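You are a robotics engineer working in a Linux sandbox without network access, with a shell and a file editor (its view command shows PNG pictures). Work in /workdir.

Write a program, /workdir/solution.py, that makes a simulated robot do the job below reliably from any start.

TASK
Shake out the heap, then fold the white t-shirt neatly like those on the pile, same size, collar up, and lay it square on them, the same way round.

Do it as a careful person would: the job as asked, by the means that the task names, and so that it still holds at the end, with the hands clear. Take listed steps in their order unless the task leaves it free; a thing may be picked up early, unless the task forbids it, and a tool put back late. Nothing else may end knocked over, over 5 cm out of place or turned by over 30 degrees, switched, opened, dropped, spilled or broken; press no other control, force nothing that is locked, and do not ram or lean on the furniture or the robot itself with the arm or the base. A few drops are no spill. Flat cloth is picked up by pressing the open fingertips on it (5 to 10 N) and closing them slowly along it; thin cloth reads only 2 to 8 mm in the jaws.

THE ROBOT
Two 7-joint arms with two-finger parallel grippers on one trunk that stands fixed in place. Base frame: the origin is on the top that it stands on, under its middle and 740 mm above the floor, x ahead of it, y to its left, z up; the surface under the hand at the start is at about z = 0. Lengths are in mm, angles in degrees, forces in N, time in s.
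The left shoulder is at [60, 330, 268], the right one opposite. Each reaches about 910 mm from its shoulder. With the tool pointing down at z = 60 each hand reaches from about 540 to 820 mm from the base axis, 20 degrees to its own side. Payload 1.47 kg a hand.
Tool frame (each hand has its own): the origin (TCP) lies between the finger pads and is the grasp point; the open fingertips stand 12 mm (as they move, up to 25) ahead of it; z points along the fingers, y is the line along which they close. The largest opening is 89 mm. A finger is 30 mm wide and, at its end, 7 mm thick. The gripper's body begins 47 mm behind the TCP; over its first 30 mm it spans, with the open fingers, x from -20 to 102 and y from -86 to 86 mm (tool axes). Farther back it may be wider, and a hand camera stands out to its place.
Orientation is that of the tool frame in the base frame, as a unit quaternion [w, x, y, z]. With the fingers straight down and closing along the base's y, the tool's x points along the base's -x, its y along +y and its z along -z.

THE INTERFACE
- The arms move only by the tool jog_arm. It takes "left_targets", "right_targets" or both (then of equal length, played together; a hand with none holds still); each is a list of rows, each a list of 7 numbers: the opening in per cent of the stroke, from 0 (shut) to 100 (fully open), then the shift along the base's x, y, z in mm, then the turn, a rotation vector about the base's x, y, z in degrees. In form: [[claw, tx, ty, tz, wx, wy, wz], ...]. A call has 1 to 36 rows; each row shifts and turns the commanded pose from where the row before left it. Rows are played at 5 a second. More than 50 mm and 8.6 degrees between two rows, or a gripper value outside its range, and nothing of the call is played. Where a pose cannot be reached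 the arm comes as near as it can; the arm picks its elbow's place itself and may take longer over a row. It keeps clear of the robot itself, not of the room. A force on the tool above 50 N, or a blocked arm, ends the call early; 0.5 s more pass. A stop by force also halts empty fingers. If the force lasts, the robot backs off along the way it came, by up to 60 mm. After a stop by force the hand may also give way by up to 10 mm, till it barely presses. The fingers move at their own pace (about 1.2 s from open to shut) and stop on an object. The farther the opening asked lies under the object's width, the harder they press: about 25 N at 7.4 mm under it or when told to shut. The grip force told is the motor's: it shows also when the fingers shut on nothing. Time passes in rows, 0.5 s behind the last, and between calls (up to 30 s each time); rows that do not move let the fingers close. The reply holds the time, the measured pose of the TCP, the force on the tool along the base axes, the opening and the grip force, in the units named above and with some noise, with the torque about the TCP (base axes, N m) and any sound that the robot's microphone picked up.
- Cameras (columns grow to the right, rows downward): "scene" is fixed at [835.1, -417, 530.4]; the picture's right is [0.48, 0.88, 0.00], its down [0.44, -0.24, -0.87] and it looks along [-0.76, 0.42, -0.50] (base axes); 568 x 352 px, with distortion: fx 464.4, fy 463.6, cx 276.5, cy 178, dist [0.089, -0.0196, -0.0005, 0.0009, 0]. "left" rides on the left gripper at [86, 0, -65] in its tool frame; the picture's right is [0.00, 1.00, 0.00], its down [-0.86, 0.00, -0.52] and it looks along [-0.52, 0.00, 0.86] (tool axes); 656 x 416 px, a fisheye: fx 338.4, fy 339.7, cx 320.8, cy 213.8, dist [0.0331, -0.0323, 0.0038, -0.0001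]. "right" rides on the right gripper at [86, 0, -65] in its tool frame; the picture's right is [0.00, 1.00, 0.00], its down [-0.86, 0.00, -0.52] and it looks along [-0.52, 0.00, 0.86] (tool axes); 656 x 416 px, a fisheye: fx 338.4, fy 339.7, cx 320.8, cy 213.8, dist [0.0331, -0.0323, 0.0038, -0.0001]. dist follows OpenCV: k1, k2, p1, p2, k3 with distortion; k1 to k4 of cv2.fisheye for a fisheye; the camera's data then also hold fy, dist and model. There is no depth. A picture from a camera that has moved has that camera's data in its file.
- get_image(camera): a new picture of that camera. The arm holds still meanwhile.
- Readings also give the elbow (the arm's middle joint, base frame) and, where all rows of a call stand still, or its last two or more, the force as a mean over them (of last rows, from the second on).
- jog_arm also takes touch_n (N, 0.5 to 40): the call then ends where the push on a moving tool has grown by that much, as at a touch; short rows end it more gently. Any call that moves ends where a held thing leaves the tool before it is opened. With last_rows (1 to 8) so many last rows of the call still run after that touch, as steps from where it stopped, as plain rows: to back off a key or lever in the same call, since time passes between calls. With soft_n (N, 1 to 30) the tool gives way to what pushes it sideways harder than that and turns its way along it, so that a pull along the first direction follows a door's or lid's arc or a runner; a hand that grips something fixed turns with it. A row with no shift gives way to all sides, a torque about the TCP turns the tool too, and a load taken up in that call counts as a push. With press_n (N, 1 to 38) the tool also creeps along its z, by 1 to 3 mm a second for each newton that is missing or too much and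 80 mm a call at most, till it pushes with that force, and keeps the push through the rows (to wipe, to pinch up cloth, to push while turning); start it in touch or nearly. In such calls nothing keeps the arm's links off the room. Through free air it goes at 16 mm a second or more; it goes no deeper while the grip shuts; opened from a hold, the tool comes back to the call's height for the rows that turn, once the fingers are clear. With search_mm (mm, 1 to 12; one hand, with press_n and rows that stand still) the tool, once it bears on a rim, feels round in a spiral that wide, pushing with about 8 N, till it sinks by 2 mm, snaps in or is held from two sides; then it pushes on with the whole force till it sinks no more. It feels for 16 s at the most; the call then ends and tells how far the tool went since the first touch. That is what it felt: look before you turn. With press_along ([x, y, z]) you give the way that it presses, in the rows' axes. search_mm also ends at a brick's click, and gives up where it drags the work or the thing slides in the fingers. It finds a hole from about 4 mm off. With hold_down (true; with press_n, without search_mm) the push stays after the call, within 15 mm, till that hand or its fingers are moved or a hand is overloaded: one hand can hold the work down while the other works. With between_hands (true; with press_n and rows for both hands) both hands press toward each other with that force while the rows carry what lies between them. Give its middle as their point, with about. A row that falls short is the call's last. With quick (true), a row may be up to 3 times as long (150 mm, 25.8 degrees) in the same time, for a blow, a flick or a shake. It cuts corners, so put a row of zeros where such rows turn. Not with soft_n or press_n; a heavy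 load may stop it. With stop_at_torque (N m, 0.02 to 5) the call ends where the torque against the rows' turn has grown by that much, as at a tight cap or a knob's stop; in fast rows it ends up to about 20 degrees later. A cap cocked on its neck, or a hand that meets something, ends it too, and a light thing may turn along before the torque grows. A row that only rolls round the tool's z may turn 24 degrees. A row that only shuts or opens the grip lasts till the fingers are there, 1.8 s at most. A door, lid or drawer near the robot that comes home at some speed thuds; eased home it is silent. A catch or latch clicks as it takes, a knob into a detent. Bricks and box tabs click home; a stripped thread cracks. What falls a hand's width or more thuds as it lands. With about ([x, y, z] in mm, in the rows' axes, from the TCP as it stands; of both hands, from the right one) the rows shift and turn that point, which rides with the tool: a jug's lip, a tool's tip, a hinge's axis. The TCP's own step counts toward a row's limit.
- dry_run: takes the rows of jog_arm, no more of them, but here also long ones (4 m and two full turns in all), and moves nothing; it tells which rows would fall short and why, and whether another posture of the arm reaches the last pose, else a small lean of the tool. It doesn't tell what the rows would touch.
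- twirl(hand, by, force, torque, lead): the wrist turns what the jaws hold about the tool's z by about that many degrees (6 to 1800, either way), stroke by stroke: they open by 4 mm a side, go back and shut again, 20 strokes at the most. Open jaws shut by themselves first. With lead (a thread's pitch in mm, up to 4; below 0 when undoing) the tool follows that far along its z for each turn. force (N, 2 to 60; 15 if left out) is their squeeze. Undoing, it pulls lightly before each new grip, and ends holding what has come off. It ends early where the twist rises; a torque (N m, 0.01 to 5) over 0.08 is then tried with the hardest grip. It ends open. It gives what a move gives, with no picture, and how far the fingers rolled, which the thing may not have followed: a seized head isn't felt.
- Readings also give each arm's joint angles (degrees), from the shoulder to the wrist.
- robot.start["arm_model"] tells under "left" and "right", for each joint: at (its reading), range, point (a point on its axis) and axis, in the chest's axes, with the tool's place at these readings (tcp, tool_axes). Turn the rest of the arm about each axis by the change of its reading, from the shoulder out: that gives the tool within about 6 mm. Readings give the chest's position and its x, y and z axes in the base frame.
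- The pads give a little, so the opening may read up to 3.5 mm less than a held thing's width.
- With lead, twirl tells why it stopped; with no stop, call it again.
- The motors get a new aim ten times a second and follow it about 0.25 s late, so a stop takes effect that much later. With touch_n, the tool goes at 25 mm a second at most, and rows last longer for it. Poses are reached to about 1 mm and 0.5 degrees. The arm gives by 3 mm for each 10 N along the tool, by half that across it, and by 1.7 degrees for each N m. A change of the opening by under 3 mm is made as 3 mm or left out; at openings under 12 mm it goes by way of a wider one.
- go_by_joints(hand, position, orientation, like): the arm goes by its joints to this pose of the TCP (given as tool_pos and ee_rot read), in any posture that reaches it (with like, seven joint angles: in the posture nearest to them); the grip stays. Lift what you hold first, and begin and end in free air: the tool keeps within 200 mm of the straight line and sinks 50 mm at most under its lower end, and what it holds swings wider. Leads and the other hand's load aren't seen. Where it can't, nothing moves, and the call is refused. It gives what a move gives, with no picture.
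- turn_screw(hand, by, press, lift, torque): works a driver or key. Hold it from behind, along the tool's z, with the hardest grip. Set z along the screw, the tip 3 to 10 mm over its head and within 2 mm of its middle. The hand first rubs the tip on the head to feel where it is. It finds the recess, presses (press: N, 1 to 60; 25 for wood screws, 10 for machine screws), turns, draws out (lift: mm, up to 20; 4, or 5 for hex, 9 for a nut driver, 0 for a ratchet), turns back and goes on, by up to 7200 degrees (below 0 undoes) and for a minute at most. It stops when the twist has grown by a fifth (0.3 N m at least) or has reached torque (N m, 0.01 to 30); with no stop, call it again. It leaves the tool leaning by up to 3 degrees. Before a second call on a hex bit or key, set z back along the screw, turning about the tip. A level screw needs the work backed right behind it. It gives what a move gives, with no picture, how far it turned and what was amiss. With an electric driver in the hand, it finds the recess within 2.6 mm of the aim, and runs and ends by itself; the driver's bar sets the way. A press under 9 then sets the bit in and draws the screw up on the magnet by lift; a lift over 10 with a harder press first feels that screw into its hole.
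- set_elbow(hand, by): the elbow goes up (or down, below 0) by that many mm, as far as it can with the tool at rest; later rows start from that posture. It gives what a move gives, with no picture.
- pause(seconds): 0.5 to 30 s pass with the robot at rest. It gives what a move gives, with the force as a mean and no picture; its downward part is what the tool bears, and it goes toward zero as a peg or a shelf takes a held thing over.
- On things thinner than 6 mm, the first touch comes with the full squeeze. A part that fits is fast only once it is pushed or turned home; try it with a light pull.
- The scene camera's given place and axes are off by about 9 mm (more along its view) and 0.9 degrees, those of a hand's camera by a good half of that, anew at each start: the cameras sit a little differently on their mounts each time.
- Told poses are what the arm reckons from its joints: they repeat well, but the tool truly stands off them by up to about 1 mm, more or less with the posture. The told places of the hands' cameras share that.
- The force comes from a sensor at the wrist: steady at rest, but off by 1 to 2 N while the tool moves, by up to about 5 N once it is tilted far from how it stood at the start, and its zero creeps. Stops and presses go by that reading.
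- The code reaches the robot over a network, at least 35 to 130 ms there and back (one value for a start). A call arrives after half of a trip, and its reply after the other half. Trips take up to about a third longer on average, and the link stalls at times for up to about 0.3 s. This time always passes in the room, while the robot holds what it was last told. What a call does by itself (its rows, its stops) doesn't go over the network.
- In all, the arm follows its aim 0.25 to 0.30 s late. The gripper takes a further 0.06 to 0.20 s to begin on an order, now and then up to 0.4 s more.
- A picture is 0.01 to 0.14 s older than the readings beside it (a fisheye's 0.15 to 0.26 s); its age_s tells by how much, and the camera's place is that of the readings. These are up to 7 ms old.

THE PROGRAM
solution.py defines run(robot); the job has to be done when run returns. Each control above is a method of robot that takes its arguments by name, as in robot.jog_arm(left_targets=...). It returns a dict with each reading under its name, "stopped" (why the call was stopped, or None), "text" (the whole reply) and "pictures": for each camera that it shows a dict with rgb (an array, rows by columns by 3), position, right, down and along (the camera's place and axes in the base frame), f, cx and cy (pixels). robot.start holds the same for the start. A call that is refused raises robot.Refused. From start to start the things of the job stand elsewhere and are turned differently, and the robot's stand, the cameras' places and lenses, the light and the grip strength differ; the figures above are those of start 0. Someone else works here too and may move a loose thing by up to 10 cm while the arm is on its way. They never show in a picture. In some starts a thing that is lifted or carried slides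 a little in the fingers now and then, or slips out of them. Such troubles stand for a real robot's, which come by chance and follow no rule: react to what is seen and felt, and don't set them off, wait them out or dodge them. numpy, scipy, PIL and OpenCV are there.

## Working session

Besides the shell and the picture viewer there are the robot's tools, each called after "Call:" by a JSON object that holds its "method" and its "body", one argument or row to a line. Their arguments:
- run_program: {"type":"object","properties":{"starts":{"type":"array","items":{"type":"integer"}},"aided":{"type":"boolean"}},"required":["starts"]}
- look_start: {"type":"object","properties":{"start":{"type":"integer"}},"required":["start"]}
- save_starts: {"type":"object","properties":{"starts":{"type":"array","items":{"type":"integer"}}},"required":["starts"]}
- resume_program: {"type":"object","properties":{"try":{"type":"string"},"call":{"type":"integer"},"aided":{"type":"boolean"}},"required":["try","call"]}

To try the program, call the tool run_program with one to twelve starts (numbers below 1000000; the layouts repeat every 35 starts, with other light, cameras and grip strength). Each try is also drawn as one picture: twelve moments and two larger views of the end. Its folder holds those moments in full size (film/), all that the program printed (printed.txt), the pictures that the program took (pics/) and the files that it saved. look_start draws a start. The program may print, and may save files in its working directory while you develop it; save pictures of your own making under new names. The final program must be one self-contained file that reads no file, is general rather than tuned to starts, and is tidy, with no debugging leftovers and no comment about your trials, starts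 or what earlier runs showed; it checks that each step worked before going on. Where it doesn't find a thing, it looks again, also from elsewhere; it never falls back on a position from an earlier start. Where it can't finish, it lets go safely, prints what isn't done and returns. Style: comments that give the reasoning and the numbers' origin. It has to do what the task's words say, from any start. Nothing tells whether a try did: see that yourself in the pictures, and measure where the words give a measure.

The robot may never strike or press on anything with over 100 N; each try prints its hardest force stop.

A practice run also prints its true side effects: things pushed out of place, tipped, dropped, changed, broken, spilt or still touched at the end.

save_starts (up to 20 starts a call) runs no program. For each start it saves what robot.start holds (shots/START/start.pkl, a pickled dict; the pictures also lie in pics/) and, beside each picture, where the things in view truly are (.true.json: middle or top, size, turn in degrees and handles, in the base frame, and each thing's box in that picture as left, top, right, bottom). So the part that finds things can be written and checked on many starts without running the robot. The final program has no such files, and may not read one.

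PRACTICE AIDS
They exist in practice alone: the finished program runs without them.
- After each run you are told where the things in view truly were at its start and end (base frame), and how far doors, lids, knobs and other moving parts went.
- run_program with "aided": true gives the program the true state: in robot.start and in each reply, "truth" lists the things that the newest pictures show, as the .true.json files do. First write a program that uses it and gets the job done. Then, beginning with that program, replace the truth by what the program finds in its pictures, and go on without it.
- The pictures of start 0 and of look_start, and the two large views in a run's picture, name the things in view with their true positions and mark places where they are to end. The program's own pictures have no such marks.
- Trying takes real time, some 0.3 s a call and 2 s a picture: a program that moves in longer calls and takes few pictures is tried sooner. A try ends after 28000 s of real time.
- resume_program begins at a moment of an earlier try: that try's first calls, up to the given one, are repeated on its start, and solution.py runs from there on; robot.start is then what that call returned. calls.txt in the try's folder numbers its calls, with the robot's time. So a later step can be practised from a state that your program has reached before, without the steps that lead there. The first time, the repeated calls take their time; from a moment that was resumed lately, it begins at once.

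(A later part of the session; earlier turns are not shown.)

```bash
cd /workdir; cat src/10_base.py src/20_vision.py src/30_room.py
```

```text
from collections import namedtuple
from contextlib import suppress
from functools import cache
from heapq import heappop, heappush
from itertools import accumulate, islice, product, takewhile

import cv2
import numpy as np
from scipy import ndimage as ndi
from scipy.optimize import least_squares
from scipy.spatial.transform import Rotation

HANDS = ("left", "right")
OTHER = {"left": "right", "right": "left"}


class Trouble(Exception):
    """A step did not work; the shirt may be in any state and has to be looked at again."""


class Missed(Trouble):
    """A pinch took nothing, so the shirt still lies as it did."""


class GiveUp(Exception):
    """The job cannot be finished."""


def way(angle):
    """Unit vector on the table for an angle in degrees."""
    a = np.radians(angle)
    return np.stack([np.cos(a), np.sin(a)], -1)


def angle_of(v):
    v = np.asarray(v)
    return np.degrees(np.arctan2(v[..., 1], v[..., 0]))


def wrap(angle, period=360):
    return (angle + period / 2) % period - period / 2


def norm(v):
    return np.linalg.norm(v, axis=-1)


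def unit(v):
    return v / (norm(v)[..., None] + 1e-9)


# ---------------------------------------------------------------- pictures, as maps of the table
CELL = 2.0          # mm; about one pixel of a hand camera from the viewing height
GRID = np.stack(np.meshgrid(np.arange(-320, 1000, CELL), np.arange(-900, 900, CELL), indexing="ij"), -1)
# The table right in front of the robot, where its colour is sampled.
MIDDLE = (np.abs(GRID[..., 0] - 330) < 220) & (np.abs(GRID[..., 1]) < 380)


def sample(layer, points):
    """A map's values at points on the table."""
    at = (np.asarray(points, float) - GRID[0, 0]) / CELL
    values = ndi.map_coordinates(layer, at.reshape(-1, 2).T, output=float, order=1, mode="nearest")
    return values.reshape(at.shape[:-1])


def painted(polygon):
    """The map that is true inside a polygon."""
    layer = np.zeros(GRID.shape[:2], np.uint8)
    corners = (np.asarray(polygon) - GRID[0, 0])[:, ::-1] / CELL
    return cv2.fillPoly(layer, [np.round(16 * corners).astype(np.int32)], 1, shift=4) > 0


def depth_in(mask):
    """Signed distance (mm) from a mask's edge, positive inside."""
    inside, outside = (cv2.distanceTransform(m.astype(np.uint8), cv2.DIST_L2, 5) for m in (mask, ~mask))
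    return CELL * (inside - outside - 0.5 * np.sign(inside - outside))


def opened(mask, radius):
    """The mask without what is narrower than a disc of this radius (mm)."""
    size = 2 * int(radius / CELL) + 1
    disc = cv2.getStructuringElement(cv2.MORPH_ELLIPSE, (size, size))
    return cv2.morphologyEx(mask.astype(np.uint8), cv2.MORPH_OPEN, disc) > 0


def patches(mask, least=0.0):
    """The connected parts of at least this area (mm²), the largest first."""
    count, labels, stats, _ = cv2.connectedComponentsWithStats(mask.astype(np.uint8))
    areas = stats[1:, cv2.CC_STAT_AREA] * CELL ** 2
    return [labels == k + 1 for k in np.argsort(-areas) if areas[k] >= least]


def outline(mask):
    """Points along the outer edge of a mask."""
    edges = cv2.findContours(mask.astype(np.uint8), cv2.RETR_EXTERNAL, cv2.CHAIN_APPROX_NONE)[0]
    return max(edges, key=len)[:, 0, ::-1] * CELL + GRID[0, 0]


def hull(points):
    return cv2.convexHull(np.asarray(points, np.float32))[:, 0].astype(float)


class Frame:
    """Axes on the table: v runs along `angle`, u to the left of it."""

    def __init__(self, origin, angle):
        self.origin, self.angle = np.asarray(origin, float), float(angle)
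        self.along, self.side = way(angle), way(angle + 90)

    def at(self, u, v):
        u, v = np.broadcast_arrays(u, v)
        return self.origin + u[..., None] * self.side + v[..., None] * self.along

    def of(self, points):
        offset = np.asarray(points) - self.origin
        return offset @ self.side, offset @ self.along


class Shot:
    """A hand camera's picture. `mount` corrects the camera's told place (mm) and axes (degrees)."""

    def __init__(self, picture, poses, hand, mount):
        self.picture, self.poses, self.hand = picture, poses, hand
        self.told_axes = np.array([picture["right"], picture["down"], picture["along"]], float)
        self.place, self.axes = self.camera(mount)
        self.clear = self.unhidden(poses)

    def camera(self, mount):
        turn = Rotation.from_rotvec(mount[3:], degrees=True).as_matrix()
        return self.picture["position"] + mount[:3] @ self.told_axes, turn @ self.told_axes

    def remounted(self, mount):
        return Shot(self.picture, self.poses, self.hand, mount)

    def pixels(self, points):
        """OpenCV's fisheye model."""
        p, k = self.picture, self.picture["dist"]
        local = (points - self.place) @ self.axes.T
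        off_axis = norm(local[..., :2]) + 1e-9
        t = np.minimum(np.arctan2(off_axis, local[..., 2]), 1.3)
        bent = t * np.polyval([k[3], k[2], k[1], k[0], 1], t * t)
        return local[..., :2] * (bent / off_axis)[..., None] * [p["f"], p["fy"]] + [p["cx"], p["cy"]]

    def unhidden(self, poses):
        """The pixels that show neither the lens's rim nor the robot, which is as white as the shirt."""
        p = self.picture
        rows, columns = np.indices(p["rgb"].shape[:2])
        clear = (np.hypot(columns - p["cx"], rows - p["cy"]) < p["f"]).astype(np.uint8)
        balls = [([0, 0, z], MAST_RADIUS) for z in range(0, 400, 30)]
        for hand in HANDS:
            balls += [([*SHOULDER[hand][:2], z], 64 + z / 10) for z in range(0, 300, 30)]
            pose = poses[hand][None]
            arm = list(zip(arm_balls(hand, pose, *elbow_up(hand, pose)[:2])[0], BALL_RADII + 6))
            balls += arm[:5] if hand == self.hand else arm
        tool = rotation(poses[self.hand])
        balls += [(tcp_at(poses[self.hand]) + tool.apply([0, side * (50 + 0.1 * back), 4 - back]), 17)
                  for side in (-1, 1) for back in range(0, 50, 8)]      # the open fingers
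        for centre, radius in balls:
            centre = np.asarray(centre, float)
            if unit(centre - self.place) @ self.axes[2] > 0.3:
                size = p["f"] * np.arcsin(min(1, radius / norm(centre - self.place)))
                cv2.circle(clear, self.pixels(centre).astype(int).tolist(), int(1.1 * size), 0, -1)
        return clear

    def from_above(self, height):
        """Log colour of the plane at this height, and where that plane is in view."""
        points = np.concatenate([GRID, np.full(GRID.shape[:2] + (1,), height)], -1)
        at = self.pixels(points).astype(np.float32)
        colour = cv2.remap(self.picture["rgb"], at, None, cv2.INTER_CUBIC).astype(np.float32)
        seen = cv2.remap(self.clear, at, None, cv2.INTER_NEAREST) > 0
        return np.log(cv2.GaussianBlur(colour, (0, 0), 0.7) + 4), seen


class Map:
    """A shot seen from above, its colours taken relative to the bare table's.

    That cancels exposure, colour cast and the fall of the light, which differ between cameras."""

    def __init__(self, shot, height, table=MIDDLE):
        self.shot, self.height = shot, height
        colour, self.seen = shot.from_above(height)
        x, y = (GRID[..., 0] - 350) / 400, GRID[..., 1] / 500
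        terms = np.stack([np.ones_like(x), x, y, x * x, x * y, y * y], -1)
        used = (table & self.seen)[::4, ::4]
        known, values = terms[::4, ::4][used], colour[::4, ::4][used]
        # The table is darker than the shirts, so the fit starts from the darker samples.
        level, tint = values.mean(1), values[:, 0] - values[:, 2]
        low, high = np.percentile(level, [8, 45])
        bare = (level > low) & (level < high) & (np.abs(tint - np.median(tint)) < 0.1)
        for tolerance, order in ((0.2, 1), (0.15, 3), (0.12, 3), (0.1, 6), (0.09, 6), (0.08, 6)):
            fit = np.linalg.lstsq(known[bare, :order], values[bare], rcond=None)[0]
            bare = (np.abs(values - known[:, :order] @ fit) < tolerance).all(1)
        relative = colour - terms @ fit
        self.light = relative.min(-1)                       # table 0, grey shirt 0.3, white shirt 0.6
        self.warmth = relative[..., 0] - relative[..., 2]   # print -0.6, basket -0.45, wall 0.2, floor 0.43
        self.blue = self.seen & (self.warmth < -0.3)


# ---------------------------------------------------------------- the table and what stands on it
PILE_TOP = 40.0     # two folded shirts; the cameras' fit and a touch before laying refine it


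def table_outline(shots):
    """The table is the even, colourless ground; wall and floor are both warmer in tint."""
    found = np.zeros_like(MIDDLE)
    for shot in shots:
        table = MIDDLE
        for _ in range(2):      # the second pass takes the table's colour from all of it
            view = Map(shot, 0, table)
            even = np.abs(cv2.GaussianBlur(view.warmth, (0, 0), 2)) < 0.085
            parts = patches(opened(view.seen & even & (np.abs(view.light) < 0.3), 14))
            if not parts:
                raise Trouble("the table is not to be seen")
            table = max(parts, key=lambda part: (part & MIDDLE).sum())
        found |= table
    return cv2.approxPolyDP(hull(GRID[found]).astype(np.float32), 8, True)[:, 0].astype(float)


class Pile:
    """The top shirt of the pile: its frame lies at its middle, with v toward the collar."""

    def __init__(self, frame, width, length, ink, light):
        self.frame, self.width, self.length, self.ink, self.light = frame, width, length, ink, light
        self.hand = min(HANDS, key=lambda hand: norm(frame.origin - SHOULDER[hand][:2]))

    def corners(self, margin=0.0):
        return self.frame.at(np.array([-1, 1, 1, -1]) * (self.width / 2 + margin),
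                             np.array([-1, -1, 1, 1]) * (self.length / 2 + margin))


def print_dots(shot, near):
    """Middles of the dots of the pile's print, which is expected about `near`."""
    colour, seen = shot.from_above(PILE_TOP)
    area = norm(GRID - near) < 85
    if seen[area].mean() < 0.6:
        return np.zeros((0, 2))
    blueness = colour[..., 2] - colour[..., 0]
    blueness -= np.median(blueness[area & seen])
    dots = []
    for dot in patches((blueness > 0.22) & area & seen, 30):
        wider = ndi.binary_dilation(dot, iterations=2)
        if (area & seen)[wider].all():          # a dot that is cut off has no true middle
            weight = np.maximum(blueness - 0.1, 0) * wider
            dots.append(np.tensordot(weight, GRID, 2) / weight.sum())
    return np.reshape(dots, (-1, 2))


def find_pile(view, table):
    """An evenly grey rectangle with a blue print; the print lies toward the folded end."""
    inked = ndi.binary_dilation(view.blue, iterations=3)
    for dot in patches(view.blue & table, 200):
        if dot.sum() * CELL ** 2 > 2500:        # that is the basket
            continue
        around = (norm(GRID - GRID[dot].mean(0)) < 60) & view.seen & ~inked
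        if around.sum() < 1000:
            continue
        low, level, high = np.percentile(view.light[around], [20, 50, 80])
        if level < 0.12 or high - low > 0.15:   # bare table, or the folds of the heap
            continue
        cloth = view.seen & (view.light > level / 2) & (view.light < level + 0.2)
        cloth = ndi.binary_closing(cloth | (inked & (norm(GRID - GRID[dot].mean(0)) < 70)), iterations=3)
        for top in patches(opened(ndi.binary_fill_holes(cloth), 14), 30000):
            _, sides, turn = cv2.minAreaRect(outline(top).astype(np.float32))
            if not (top & dot).any() or top.sum() * CELL ** 2 < 0.85 * sides[0] * sides[1]:
                continue
            middle, ink = GRID[top].mean(0), GRID[top & view.blue].mean(0)
            to_collar = angle_of(middle - ink)
            frame, width, length = squared(top, Frame(middle, to_collar + wrap(turn - to_collar, 90)))
            if max(width, length) < 330:
                return Pile(frame, width, length, ink, level)
    return None


def pile_under(view, white, pile):
    """The pile's frame where the white shirt covers most of it: the nearest to the known one
    that takes in all the grey that shows, and nothing of the table."""
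    near = view.seen & (depth_in(white) < -6) & (norm(GRID - pile.frame.origin) < 300)
    grey = GRID[opened(near & (np.abs(view.light - pile.light) < 0.09) & (view.warmth < 0.12), 4)]
    bare = GRID[opened(near & (view.light < pile.light / 3), 4)]

    def moved(values):
        return Frame(pile.frame.origin + values[:2], pile.frame.angle + values[2])

    def misfit(values):
        out = [np.maximum(np.abs(u) - pile.width / 2, np.abs(v) - pile.length / 2)
               for u, v in map(moved(values).of, (grey, bare))]
        return np.concatenate([np.maximum(out[0] - 3, 0), np.maximum(-out[1] - 3, 0), values * [1, 1, 3]])

    return moved(least_squares(misfit, np.zeros(3), loss="soft_l1", f_scale=5).x)


def extent(mask, frame, stations, across=True):
    """Where the mask begins and ends, along u at these v (or along v at these u)."""
    run = np.arange(-600, 600.0)
    grid = (run[None], np.asarray(stations, float)[:, None])
    inside = sample(mask, frame.at(*(grid if across else grid[::-1]))) > 0.5
    met = np.where(inside.any(1), 0, np.nan)
    return met + run[inside.argmax(1)], met + run[::-1][inside[:, ::-1].argmax(1)]


def squared(mask, frame, reach=70):
    """Centres a frame on a roughly rectangular mask and turns it to its long sides."""
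    stations = np.arange(-reach, reach + 1, 5.0)
    for _ in range(2):
        middle = np.mean(extent(mask, frame, stations), 0)
        met = np.isfinite(middle)
        slope, shift = np.polyfit(stations[met], middle[met], 1)
        start, end = (np.nanmedian(k) for k in extent(mask, frame, stations, across=False))
        frame = Frame(frame.at(shift, (start + end) / 2), frame.angle + np.degrees(np.arctan(slope)))
    left, right = extent(mask, frame, stations)
    return frame, np.nanmedian(right - left), end - start


def camera_mount(sightings):
    """Fits a hand camera's true place to its sightings of the print's dots, [(shot, dots)].

    The told place is off by some 5 mm and 0.5 degrees, which makes 12 mm on the table. With
    the true one, the dots come out at the same points from wherever they are seen. Gives None
    if they don't, as when the pile was moved meanwhile."""
    first = sightings[0][1]
    start = np.column_stack([first, np.full(len(first), PILE_TOP)])
    rays = []
    for shot, dots in sightings:
        shifted = dots - dots.mean(0) + first.mean(0)
        matched = dots[norm(first[:, None] - shifted).argmin(1)]
        rays.append(unit((np.column_stack([matched, start[:, 2]]) - shot.place) @ shot.axes.T))

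    def misfit(values):
        mount, rise, shifts = values[:6], values[6], values[7:].reshape(-1, 2)
        points = start + np.column_stack([shifts, np.full(len(start), rise)])
        errors = [mount / [4, 4, 9, 0.5, 0.5, 0.5], [rise / 10]]
        for (shot, _), ray in zip(sightings, rays):
            place, axes = shot.camera(mount)
            errors.append((unit((points - place) @ axes.T) - ray).ravel() / 0.002)  # 0.7 pixels
        return np.concatenate(errors)

    fit = least_squares(misfit, np.zeros(7 + first.size))
    FITS.append(fit)
    return fit.x[:6] if np.abs(fit.fun[7:]).max() < 4 else None


FITS = []


class Room:
    """The table, the walls at its edges, the basket and the pile."""

    def __init__(self, shots):
        corners = table_outline(shots)
        self.table = painted(corners)
        self.on_table = depth_in(self.table)
        views = [Map(shot, 0, self.table) for shot in shots]
        self.walls = [wall for a, b in zip(corners, np.roll(corners, -1, 0))
                      for wall in self.wall_at(a, b, corners.mean(0), views)]
        # Nothing is known of the room behind the table, so that is shunned like a wall.
        self.walls.append((way(180), max(-corners[:, 0].min(), 115)))       # 115: the robot's own feet
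        # The basket's rim is displaced outward in these maps, so its patch covers all of it.
        basket = np.zeros_like(self.table)
        for view in views:
            for patch in patches(opened(view.blue & (self.on_table > -40), 10), 5000):
                basket |= painted(hull(GRID[patch]))
        self.off_basket = -depth_in(basket) if basket.any() else np.full(basket.shape, 999.0)
        self.off_pile = np.full(basket.shape, 999.0)
        self.pile = self.off_tall = self.free = self.airy = self.workable = None
        self.shunned = []       # poses at which a move or a pinch has failed

    @staticmethod
    def wall_at(a, b, middle, views):
        """A wall at a long edge of the table shows as a light, slightly warm strip beyond it.

        The floor is much warmer (0.38 and up), and what lies below the table is darker."""
        outward = way(angle_of(b - a) + 90)
        outward *= np.sign((a - middle) @ outward)
        if norm(b - a) < 250 or max(SHOULDER[hand][:2] @ outward for hand in HANDS) > a @ outward - 160:
            return []           # the arms could not work with a wall that near
        beyond = np.linspace(a, b, 40)[:, None] + np.arange(20, 90, 10)[:, None] * outward
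        seen, warmth, light = np.array([[sample(layer, beyond) for layer in (view.seen, view.warmth, view.light)]
                                        for view in views]).swapaxes(0, 1)
        shown = (seen > 0.5) & (warmth > 0.1)       # not so where the arms or the basket hide the edge
        if shown.any(0).mean() < 0.35 or np.median(warmth[shown]) > 0.34 or np.median(light[shown]) < -0.08:
            return []
        return [(outward, a @ outward - 10)]        # switches stand out from it

    def set_pile(self, pile):
        """Notes the pile, and with it how much room there is (mm) at each point of the table."""
        self.pile = pile
        self.off_pile = -depth_in(painted(pile.corners(8)))
        reach = [norm(GRID - SHOULDER[hand][:2]) for hand in HANDS]
        self.off_tall = np.minimum.reduce([reach[0] - 65, reach[1] - 65, norm(GRID) - MAST_RADIUS,
                                           self.gap(GRID, 0 * reach[0])])
        # Where cloth may lie: a little of it may reach past an open edge.
        self.free = np.minimum.reduce([self.on_table + 45, self.off_pile, self.off_tall])
        # Where it may hang: over the table, in case it slips out.
        self.airy = np.minimum(self.on_table + 30, self.off_tall)
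        # Where it can be pinched: an upright hand needs 70 mm round it, 100 mm next to a
        # shoulder, and reaches 715 mm.
        nearer = np.minimum(*reach)
        self.workable = np.minimum.reduce([self.on_table - 5, self.off_pile - 15, self.off_tall - 70,
                                           nearer - 165, 715 - nearer, GRID[..., 0] - 60])

    def gap(self, flat, height):
        """Distance of points from the walls and the basket (100 mm high)."""
        basket = np.hypot(np.maximum(sample(self.off_basket, flat), 0), np.maximum(height - 100, 0))
        return np.minimum.reduce([basket] + [offset - flat @ outward for outward, offset in self.walls])

    def over_pile(self, flat, height):
        return np.hypot(np.maximum(sample(self.off_pile, flat), 0), np.maximum(height - PILE_TOP, 0))
```

```bash
cd /workdir; cat src/35_cloth.py src/40_model.py
```

```text
# ---------------------------------------------------------------- the white shirt
# One half of the spread shirt, u across it and v from the hem toward the collar, as measured
# in pictures: hem corner, armpit, the two ends of the cuff, shoulder, neck.
HALF_SHIRT = np.array([[176, 0], [176, 280], [215, 295], [215, 385], [150, 437], [55, 478]], float)
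SHIRT = np.vstack([HALF_SHIRT, HALF_SHIRT[::-1] * [-1, 1]])
HALF_BODY, SHIRT_LENGTH = 176.0, 478.0


class Cloth:
    """The white shirt's outline, as it lies on the table."""

    def __init__(self, view, room, stacked=False):
        self.view, self.room = view, room
        # The pile's top is seen beyond its foot; there, only what is whiter than it counts.
        pile = room.pile.corners(8)
        on_pile = painted(hull([*pile, *self.projected(pile, PILE_TOP, view.height)]))
        allowed = view.seen & (room.on_table > -30) & (room.off_tall > 0)
        bright = view.light > np.where(on_pile | stacked, room.pile.light + 0.14, 0.22)
        white = opened(allowed & bright & (view.warmth < 0.25), 3)
        blue = view.blue & allowed & (stacked | ~on_pile)
        parts = patches(ndi.binary_closing(white | blue, iterations=3), 6000)
        if not parts:
            raise Trouble("the white shirt is not to be seen")
        self.mask = ndi.binary_fill_holes(parts[0])
        self.points, self.edge = GRID[self.mask], outline(self.mask)
        self.middle, self.depth = self.points.mean(0), depth_in(self.mask)
        self.ink = GRID[blue & (self.depth > 2)]
        self.whole = view.seen[(self.depth < 0) & (self.depth > -6)].mean() > 0.97

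    def projected(self, points, height, onto):
        """Where the camera's rays through points at one height meet another height."""
        camera = self.view.shot.place
        return camera[:2] + (points - camera[:2]) * (camera[2] - onto) / (camera[2] - height)

    def outward(self, point):
        """The direction in which the outline points at one of its points."""
        return angle_of(point - self.points[norm(self.points - point) < 55].mean(0))

    def farthest(self, direction):
        """The outline's outermost point in a direction; of a blunt end, its middle."""
        reach = self.edge @ way(direction)
        close = self.edge[(reach > reach.max() - 4) & (norm(self.edge - self.edge[reach.argmax()]) < 50)]
        return self.edge[norm(self.edge - close.mean(0)).argmin()]

    def tips(self):
        """The parts that stick out, the most pointed and farthest out first."""
        found = []
        for point in (self.farthest(direction) for direction in range(0, 360, 15)):
            filled = (norm(self.points - point) < 55).sum() * CELL ** 2 / (np.pi * 55 ** 2)
            # On the side turned from the camera, a heap's top is seen beyond its foot.
            averted = max(0, (point - self.view.shot.place[:2]) @ way(self.outward(point)))
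            found.append((norm(point - self.middle) - 200 * filled - 0.1 * averted, point))
        tips = []
        for _, point in sorted(found, key=lambda item: -item[0]):
            if all(norm(point - other) > 45 for other in tips):
                tips.append(point)
        return tips

    def spot(self, tip, inset=14.0):
        """Where and along which direction to pinch a tip."""
        direction = self.outward(tip)
        point, ground = tip - inset * way(direction), 0.0
        raised_point = self.projected(point, self.view.height, PILE_TOP + 10)
        if sample(self.room.off_pile, raised_point) < 0:
            point, ground = raised_point, PILE_TOP + 10
        return Spot(point, direction, ground, (0, -30, 30, 90))

    def side(self, frame, side, stations):
        """How far the outline lies to one side (1 or -1) of a frame's v axis, at these v."""
        return side * extent(self.mask, frame, stations)[(side + 1) // 2]

    def ends(self, frame, stations):
        """The v at which the outline begins and ends, at these u."""
        return extent(self.mask, frame, stations, across=False)

    def along_sides(self, shirt, sides, last):
        """The frame, turned and shifted to the mean line of these sides from the hem up to
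        v = `last`; and how far they stray from that line, as rows of u."""
        stations = np.arange(25, last, 15.0)
        for _ in range(3):
            edges = np.array([side * self.side(shirt, side, stations) for side in sides])
            met = np.isfinite(edges).all(0)
            if met.sum() < 8:
                raise Trouble("the shirt is not where it was left")
            slope, shift = np.polyfit(stations[met], edges.mean(0)[met], 1)
            start = np.nanmedian(self.ends(shirt, shift - 100 * np.mean(sides) + np.arange(-60, 61, 10))[0])
            shirt = Frame(shirt.at(shift + slope * start, start), shirt.angle + np.degrees(np.arctan(slope)))
        return shirt, edges

    def neck(self, shirt):
        """The point midway between the collar's tips, which stand out from the shoulders."""
        u, v = shirt.of(self.edge)
        tips = [np.argmax(np.where(np.abs(side * u - 55) < 42, v + 0.2 * side * u, -np.inf)) for side in (1, -1)]
        return self.edge[tips].mean(0)

    def lies_flat(self, shirt):
        """Whether hem, sides and neck lie where a spread shirt has them, and the shoulders as
        far out as they will show; sleeves may lie as they like, since they are folded in."""
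        half = np.vstack([np.linspace(*pair, 8) for pair in (
            ([10, 0], [160, 0]), ([HALF_BODY, 15], [HALF_BODY, 255]), ([110, 454], HALF_SHIRT[-1]))])
        off = np.abs(sample(self.depth, shirt.at(half[:, 0] * [[1], [-1]], half[:, 1])))
        say('   flat?', float(np.percentile(off, 90)), float(off.max()), float(shirt.of(self.edge)[1].max()))
        return np.percentile(off, 90) < 13 and off.max() < 20 and shirt.of(self.edge)[1].max() < SHIRT_LENGTH + 22

    def hem_spots(self, shirt):
        """The hem's corners, to be pinched across the hem, just inside both edges."""
        spots = []
        for side in (1, -1):
            near = self.edge[norm(self.edge - shirt.at(side * HALF_BODY, 0)) < 90]
            u, v = shirt.of(near[np.argmax(near @ (side * shirt.side - shirt.along))])
            u = side * (np.fmin(self.side(shirt, side, [v + 25])[0], abs(u) + 10) - 17)
            spots.append(Spot(shirt.at(u, np.fmax(self.ends(shirt, [u - 8 * side])[0][0], v - 10) + 4), shirt.angle))
        return spots


def find_hem(cloth):
    """The end of the cloth that looks most like the hem: a straight edge and two square sides.

    Gives its frame (origin at the hem's middle, v into the shirt) and the share of those
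    three edges that the outline follows."""
    across, up = np.linspace(-0.9, 0.9, 21), np.arange(15, 211, 15.0)

    def edges(half):
        return np.concatenate([across * half, 0 * up + half, 0 * up - half]), np.concatenate([0 * across, up, up])

    def misfit(values):
        return sample(cloth.depth, Frame(values[:2], values[2]).at(*edges(values[3])))

    guesses = []
    shifts = np.stack(np.meshgrid(np.arange(-96, 97, 12.0), np.arange(-6, 80, 12.0)), -1).reshape(-1, 2)
    for angle in range(0, 360, 5):
        frame = Frame(cloth.middle, angle)
        origins = frame.at(shifts[:, 0], frame.of(cloth.edge)[1].min() + shifts[:, 1])
        off = sample(cloth.depth, origins[:, None] + Frame([0, 0], angle).at(*edges(HALF_BODY - 5)))
        cost = np.minimum(np.abs(off), 30).mean(1)
        guesses.append((cost.min(), angle, origins[cost.argmin()]))
    found = []
    for _, angle, origin in sorted(guesses, key=lambda guess: guess[0]):
        if len(found) < 4 and all(abs(wrap(angle - other.angle)) > 40 for other, _ in found):
            # Soft pleats make the body narrower, by up to 30 mm; it is never much wider.
            fit = least_squares(misfit, [*origin, angle, HALF_BODY - 5], loss="cauchy", f_scale=6,
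                                bounds=([-np.inf] * 3 + [HALF_BODY - 15], [np.inf] * 3 + [HALF_BODY + 4])).x
            found.append((Frame(fit[:2], fit[2]), np.mean(np.exp(-(misfit(fit) / 14) ** 2))))
    return max(found, key=lambda hem: hem[1])


class Folded:
    """The measures of the folded shirt. Its frame lies at its middle, with v toward the collar."""

    def __init__(self, cloth, angle):
        self.cloth = cloth
        self.frame, self.width, self.length = squared(cloth.mask, Frame(cloth.middle, angle))
        u, v = self.frame.of(cloth.edge)
        self.sticking_out = max(np.abs(u).max() - self.width / 2, np.abs(v).max() - self.length / 2)
        self.filled = len(cloth.points) * CELL ** 2 / (np.ptp(u) * np.ptp(v))
        self.collar_off = abs(self.frame.of(cloth.neck(self.frame))[0])

    def faults(self, pile, slack=0):
        """What keeps it from being folded neatly, like the pile's shirts.

        Those bulge some 15 mm beyond the size that their edges give, so the sizes that are
        within 25 mm of both lie mostly above that."""
        say('  folded', self.frame.origin, self.frame.angle, self.width, self.length, 'out', self.sticking_out, 'fill', self.filled, 'collar', self.collar_off, 'ink', len(self.cloth.ink))
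        checks = {"its size is off": max(abs(self.width - pile.width - 6), abs(self.length - pile.length - 8)) < 17 + slack,
                  "something sticks out": self.sticking_out < 17,
                  "it is not square": self.filled > 0.82,
                  "its front is not on top": len(self.cloth.ink) > 150,
                  "its collar is not in the middle": self.collar_off < 25}
        return [fault for fault, fine in checks.items() if not fine]

    def off_edges(self, pile):
        """How far it is from the pile's four edges, at the worst."""
        u, v = pile.frame.of(self.cloth.edge)
        off = np.array([u.max(), -u.min(), v.max(), -v.min()]) - np.repeat([pile.width, pile.length], 2) / 2 - 6
        say('  off', off, 'turn', wrap(self.frame.angle - pile.frame.angle), np.array(pile.frame.of(self.frame.origin)))
        return np.abs(off).max()


# ---------------------------------------------------------------- the arms, as a model
# A pose is [x, y, z, yaw, lean_x, lean_y]. At yaw 0 the jaws close along y and the camera
# sits on the -x side; the lean tips the fingers toward +x and +y by so many degrees.
# The hand leans about its fingertips, so x, y, z is the TCP's place only while it is upright.

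SHOULDER = {"left": np.array([60.0, 330.0, 268.0]), "right": np.array([60.0, -330.0, 268.0])}
# Link lengths from robot.start["arm_model"]: shoulder to elbow, elbow to wrist, and from
# the wrist along and across the tool to the TCP. The wrist's roll axis stands 12.7 degrees
# off the line from the elbow.
UPPER_ARM, FOREARM, TOOL_ALONG, TOOL_ACROSS, FOREARM_KINK = 297.7, 351.2, 247.0, 76.0, 12.7
TIPS = 22.0                     # from the TCP to where the fingertips hold cloth
WRIST_RANGE = (150.0, 635.0)    # from the shoulder; the joints end at about 130 and 649
ROLL_RANGE = 160.0              # the last joint ends at 175
MAST_RADIUS = 40.0              # the post between the arms
# Balls that cover an arm. Those of the two long links are given along the link and toward
# the outside of the elbow's bend, those of the hand in the tool's axes; the last is the radius.
UPPER_BALLS = np.array([[100, 18, 62], [205, 37, 52], [UPPER_ARM, 0, 62]])
FOREARM_BALLS = np.array([[70, 55, 50], [165, 42, 48], [260, 20, 48], [FOREARM, 0, 54]])
HAND_BALLS = np.array([[0, 0, -247, 50], [0, 0, -190, 46], [0, 0, -140, 46],    # flange, force sensor
                       [0, 36, -85, 42], [0, -36, -85, 42], [90, 0, -78, 36],   # body, camera
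                       [0, 18, -5, 24], [0, -18, -5, 24]], float)               # half-open fingers
BALL_RADII = np.concatenate([balls[:, -1] for balls in (UPPER_BALLS, FOREARM_BALLS, HAND_BALLS)])
ARM_BALLS = len(UPPER_BALLS) + len(FOREARM_BALLS)
# How far apart the balls of the two arms must stay; the robot keeps wider of an upper arm.
BALLS_APART = np.add.outer(*[BALL_RADII + 30 * (np.arange(len(BALL_RADII)) < 2)] * 2)


def rotation(pose):
    pose = np.asarray(pose, float)
    zero = np.zeros_like(pose[..., 0])
    lean = Rotation.from_rotvec(np.stack([pose[..., 5], -pose[..., 4], zero], -1), degrees=True)
    yaw = Rotation.from_rotvec(np.stack([zero, zero, pose[..., 3]], -1), degrees=True)
    return lean * yaw * Rotation.from_quat([0, 1, 0, 0])


def tcp_at(poses):
    return poses[..., :3] - TIPS * (rotation(poses).apply([0, 0, 1]) + [0, 0, 1])


def heading(hand, point):
    return angle_of(np.asarray(point)[..., :2] - SHOULDER[hand][:2])


def pose_of(hand, place, turned):
    """The inverse of `rotation`, for a TCP at this place."""
    tool = turned.apply([0, 0, 1])
    lean = unit(tool[:2]) * np.degrees(np.arccos(np.clip(-tool[2], -1, 1)))
    yaw = -angle_of((rotation([0, 0, 0, 0, *lean]).inv() * turned).apply([1, 0, 0]))
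    middle = heading(hand, place - TOOL_ALONG * tool) + 180
    return np.array([*(place + TIPS * (tool + [0, 0, 1])), middle + wrap(yaw - middle), *lean])


def turn_between(first, second, axis):
    return np.degrees(np.arctan2(np.sum(np.cross(first, second) * axis, 1), np.sum(first * second, 1)))


def elbow_up(hand, poses):
    """Elbow and wrist for each pose when the elbow is at its highest, and the reach to spare."""
    camera_side, _, tool = rotation(poses).as_matrix().transpose(2, 0, 1)
    flange = tcp_at(poses) - TOOL_ALONG * tool - SHOULDER[hand]
    out = unit(flange * [1, 1, 0])
    side = np.cross(out, [0, 0, 1])
    across = unit(np.cross(side, tool))
    for _ in range(2):          # the wrist's offset turns with the forearm, so go round twice
        wrist = flange - TOOL_ACROSS * across
        span, along = norm(wrist), unit(wrist)
        foot = np.clip((span ** 2 + UPPER_ARM ** 2 - FOREARM ** 2) / (2 * span), -UPPER_ARM, UPPER_ARM)
        rise = np.sqrt(UPPER_ARM ** 2 - foot ** 2)
        elbow = foot[:, None] * along + rise[:, None] * unit(np.cross(side, along))
        forearm = unit(wrist - elbow)
        roll_axis = forearm - np.tan(np.radians(FOREARM_KINK)) * np.cross(side, forearm)
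        across = unit(unit(roll_axis - np.sum(roll_axis * tool, 1)[:, None] * tool) + 0.5 * across)
    roll = poses[:, 3] - 180 - angle_of(out)
    roll += wrap(turn_between(camera_side, across, tool) - roll)
    # The joints spin where the wrist is straight, or right over the shoulder.
    spare = np.minimum.reduce([span - WRIST_RANGE[0], WRIST_RANGE[1] - span, 3 * (ROLL_RANGE - np.abs(roll)),
                               3 * (turn_between(tool, roll_axis, side) - 12), np.sum(wrist * out, 1) - 80])
    return elbow + SHOULDER[hand], wrist + SHOULDER[hand], spare


def arm_balls(hand, poses, elbow, wrist):
    upper, fore = unit(elbow - SHOULDER[hand]), unit(wrist - elbow)
    hinge = unit(np.cross(upper, fore))
    return np.concatenate([
        SHOULDER[hand] + UPPER_BALLS[:, :2] @ np.stack([upper, np.cross(upper, hinge)], 1),
        elbow[:, None] + FOREARM_BALLS[:, :2] @ np.stack([fore, np.cross(fore, hinge)], 1),
        tcp_at(poses)[:, None] + HAND_BALLS[:, :3] @ rotation(poses).inv().as_matrix()], 1)


def room_for(hand, poses, room, posture=None):
    """For each pose, the least gap (mm) of one arm to its own limits, the robot's fixed parts
    and the room; and its balls. The posture is (elbows, wrists, reach to spare)."""
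    shape, poses = poses.shape[:-1], poses.reshape(-1, 6)
    elbow, wrist, spare = posture or elbow_up(hand, poses)
    balls = arm_balls(hand, poses, elbow, wrist)
    flat, height = balls[..., :2], balls[..., 2]
    gaps = [norm(flat) - MAST_RADIUS, room.gap(flat, height), room.over_pile(flat, height)]
    # The columns that carry the arms, with the margins that the robot itself keeps from them.
    own = np.hypot(norm(flat - SHOULDER[hand][:2]), np.maximum(height - SHOULDER[hand][2], 0)) - 68
    own[:, :ARM_BALLS] = np.inf         # the arm grows out of this one
    other = np.hypot(norm(flat - SHOULDER[OTHER[hand]][:2]), np.maximum(height - 380, 0))
    gaps += [own, other - np.interp(height, [100, 220], [68, 108])]
    gap = (np.minimum.reduce(gaps) - BALL_RADII).min(1)
    over_table = (height - BALL_RADII)[:, :-2].min(1)
    gap = np.minimum.reduce([gap, spare + 10, over_table])
    return gap.reshape(shape), balls.reshape(*shape, len(BALL_RADII), 3)


def between(left, right):
    """The gap between two arms, given as their balls."""
    squares = ((left ** 2).sum(-1)[..., None] + (right ** 2).sum(-1)[..., None, :]
               - 2 * left @ np.swapaxes(right, -1, -2))
    return (np.sqrt(np.maximum(squares, 0)) - BALLS_APART).min((-2, -1))


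def clearance(tracks, room, postures=None):
    """The least gap at each row of the hands' tracks; a track of one pose is a hand at rest."""
    gaps, balls = zip(*(room_for(hand, tracks[hand], room, postures and postures[hand]) for hand in HANDS))
    return np.minimum.reduce([between(*balls)] + [gap for gap in gaps if len(gap) > 1])


def eased(hand, poses, room):
    """The poses, leaning toward or away from the shoulder as little as gives the arm room."""
    eased_poses = np.array(poses, float)
    poses = eased_poses.reshape(-1, 6)
    tight = room_for(hand, poses, room)[0] < 20
    if tight.any():
        extra = np.arange(-54, 67, 6.0)
        tried = np.repeat(poses[tight, None], len(extra), 1)
        tried[..., 4:] += extra[:, None] * way(heading(hand, tried))
        worth = np.minimum(room_for(hand, tried, room)[0], 20) - 0.3 * np.abs(extra)
        poses[tight] = tried[np.arange(len(tried)), worth.argmax(1)]
    return eased_poses


def yaws_for(hand, point, closing):
    """The hand's yaws that close the jaws along this direction."""
    middle = heading(hand, point) + 180
    off = wrap(closing - 90 - middle, 180)
    return [middle + k for k in (off, off - np.copysign(180, off)) if abs(k) < ROLL_RANGE]


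def tracks_through(start, stops, step=46.0):
    """Rows for both hands from their start poses through the stops ({hand: pose} each)."""
    now = {hand: np.array(start[hand], float) for hand in HANDS}
    tracks = {hand: [now[hand]] for hand in HANDS}
    moved = {hand for stop in stops for hand in stop}
    for stop in stops:
        change = {hand: np.asarray(stop.get(hand, now[hand]), float) - now[hand] for hand in moved}
        # a row may shift by 50 mm and turn by 8.6 degrees
        count = max(max(norm(d[:3]) / step, norm(d[3:]) / 7.5) for d in change.values())
        count = max(1, int(np.ceil(count)))
        for hand, d in change.items():
            tracks[hand] += [now[hand] + d * k / count for k in range(1, count + 1)]
            now[hand] = now[hand] + d
    return {hand: np.array(track) for hand, track in tracks.items()}


class Chain:
    """An arm's seven joints. It follows rows with the least motion of the joints, whereby its
    elbow strays from the highest place, which the plans assume."""

    def __init__(self, hand, model):
        self.hand, chest = hand, SHOULDER[hand] * [0, 0, 1]
        self.at, self.limits = np.array(model["at"], float), np.array(model["range"], float)
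        self.points, self.axes = model["point"] + chest, unit(np.array(model["axis"], float))
        self.tcp, self.tool = model["tcp"] + chest, np.transpose(model["tool_axes"])

    def placed(self, angles):
        """The joints' points and axes, the TCP and the tool's axes at these joint angles."""
        turn, shift, points, axes = np.eye(3), np.zeros(3), [], []
        for point, axis, angle in zip(self.points, self.axes, np.radians(angles - self.at)):
            points.append(turn @ point + shift)
            axes.append(turn @ axis)
            turn = turn @ cv2.Rodrigues(axis * angle)[0]
            shift = points[-1] - turn @ point
        return np.array(points), np.array(axes), turn @ self.tcp + shift, turn @ self.tool

    def toward(self, angles, pose, rounds=3, used=np.ones((7, 1))):
        """The nearest joint angles that reach a pose (Gauss-Newton; a radian counts as 200 mm)."""
        place, goal = tcp_at(pose), rotation(pose).as_matrix()
        for _ in range(rounds):
            points, axes, tcp, tool = self.placed(angles)
            error = np.append(place - tcp, 200 * cv2.Rodrigues(goal @ tool.T)[0])
            effect = used * np.hstack([np.cross(axes, tcp - points), 200 * axes])
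            change = np.degrees(effect @ np.linalg.solve(effect.T @ effect + 100 * np.eye(6), error))
            angles = angles + change * 20 / max(20, np.abs(change).max())
        return angles

    def posture(self, series):
        """The elbows, wrists and room to the joints' ends for a series of joint angles.

        A third joint at 35 degrees counts as no room left, since from there on it strays fast."""
        points = np.array([self.placed(angles)[0] for angles in series])
        to_end = np.minimum(series - self.limits[:, 0], self.limits[:, 1] - series).min(1)
        return points[:, 3], points[:, 5], np.minimum(3 * (to_end - 4), np.maximum(35 - np.abs(series[:, 2]), -10))

    def follow(self, angles, track):
        """The postures along a track of rows."""
        return self.posture(np.array(list(accumulate(track, self.toward, initial=angles))[1:]))

    def sweep(self, begin, end):
        """The poses and postures on the way from one set of joint angles to another."""
        series = np.linspace(begin, end, 3 + int(np.abs((end - begin)[:6]).max() / 7 + abs(end[6] - begin[6]) / 30))
        poses = [pose_of(self.hand, tcp, Rotation.from_matrix(tool)) for *_, tcp, tool in map(self.placed, series)]
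        return np.array(poses), self.posture(series)

    def angles_for(self, pose, third=0.0):
        """The joint angles for a pose, given the third; with none, the elbow is at its highest."""
        out, mirror = heading(self.hand, pose), np.sign(SHOULDER[self.hand][1])
        guess = np.array([-mirror * out, -20, third, 110, 0, 70, mirror * (pose[3] - 180 - out)])
        return self.toward(guess, pose, 15, 1 - np.eye(7)[:, [2]])
```

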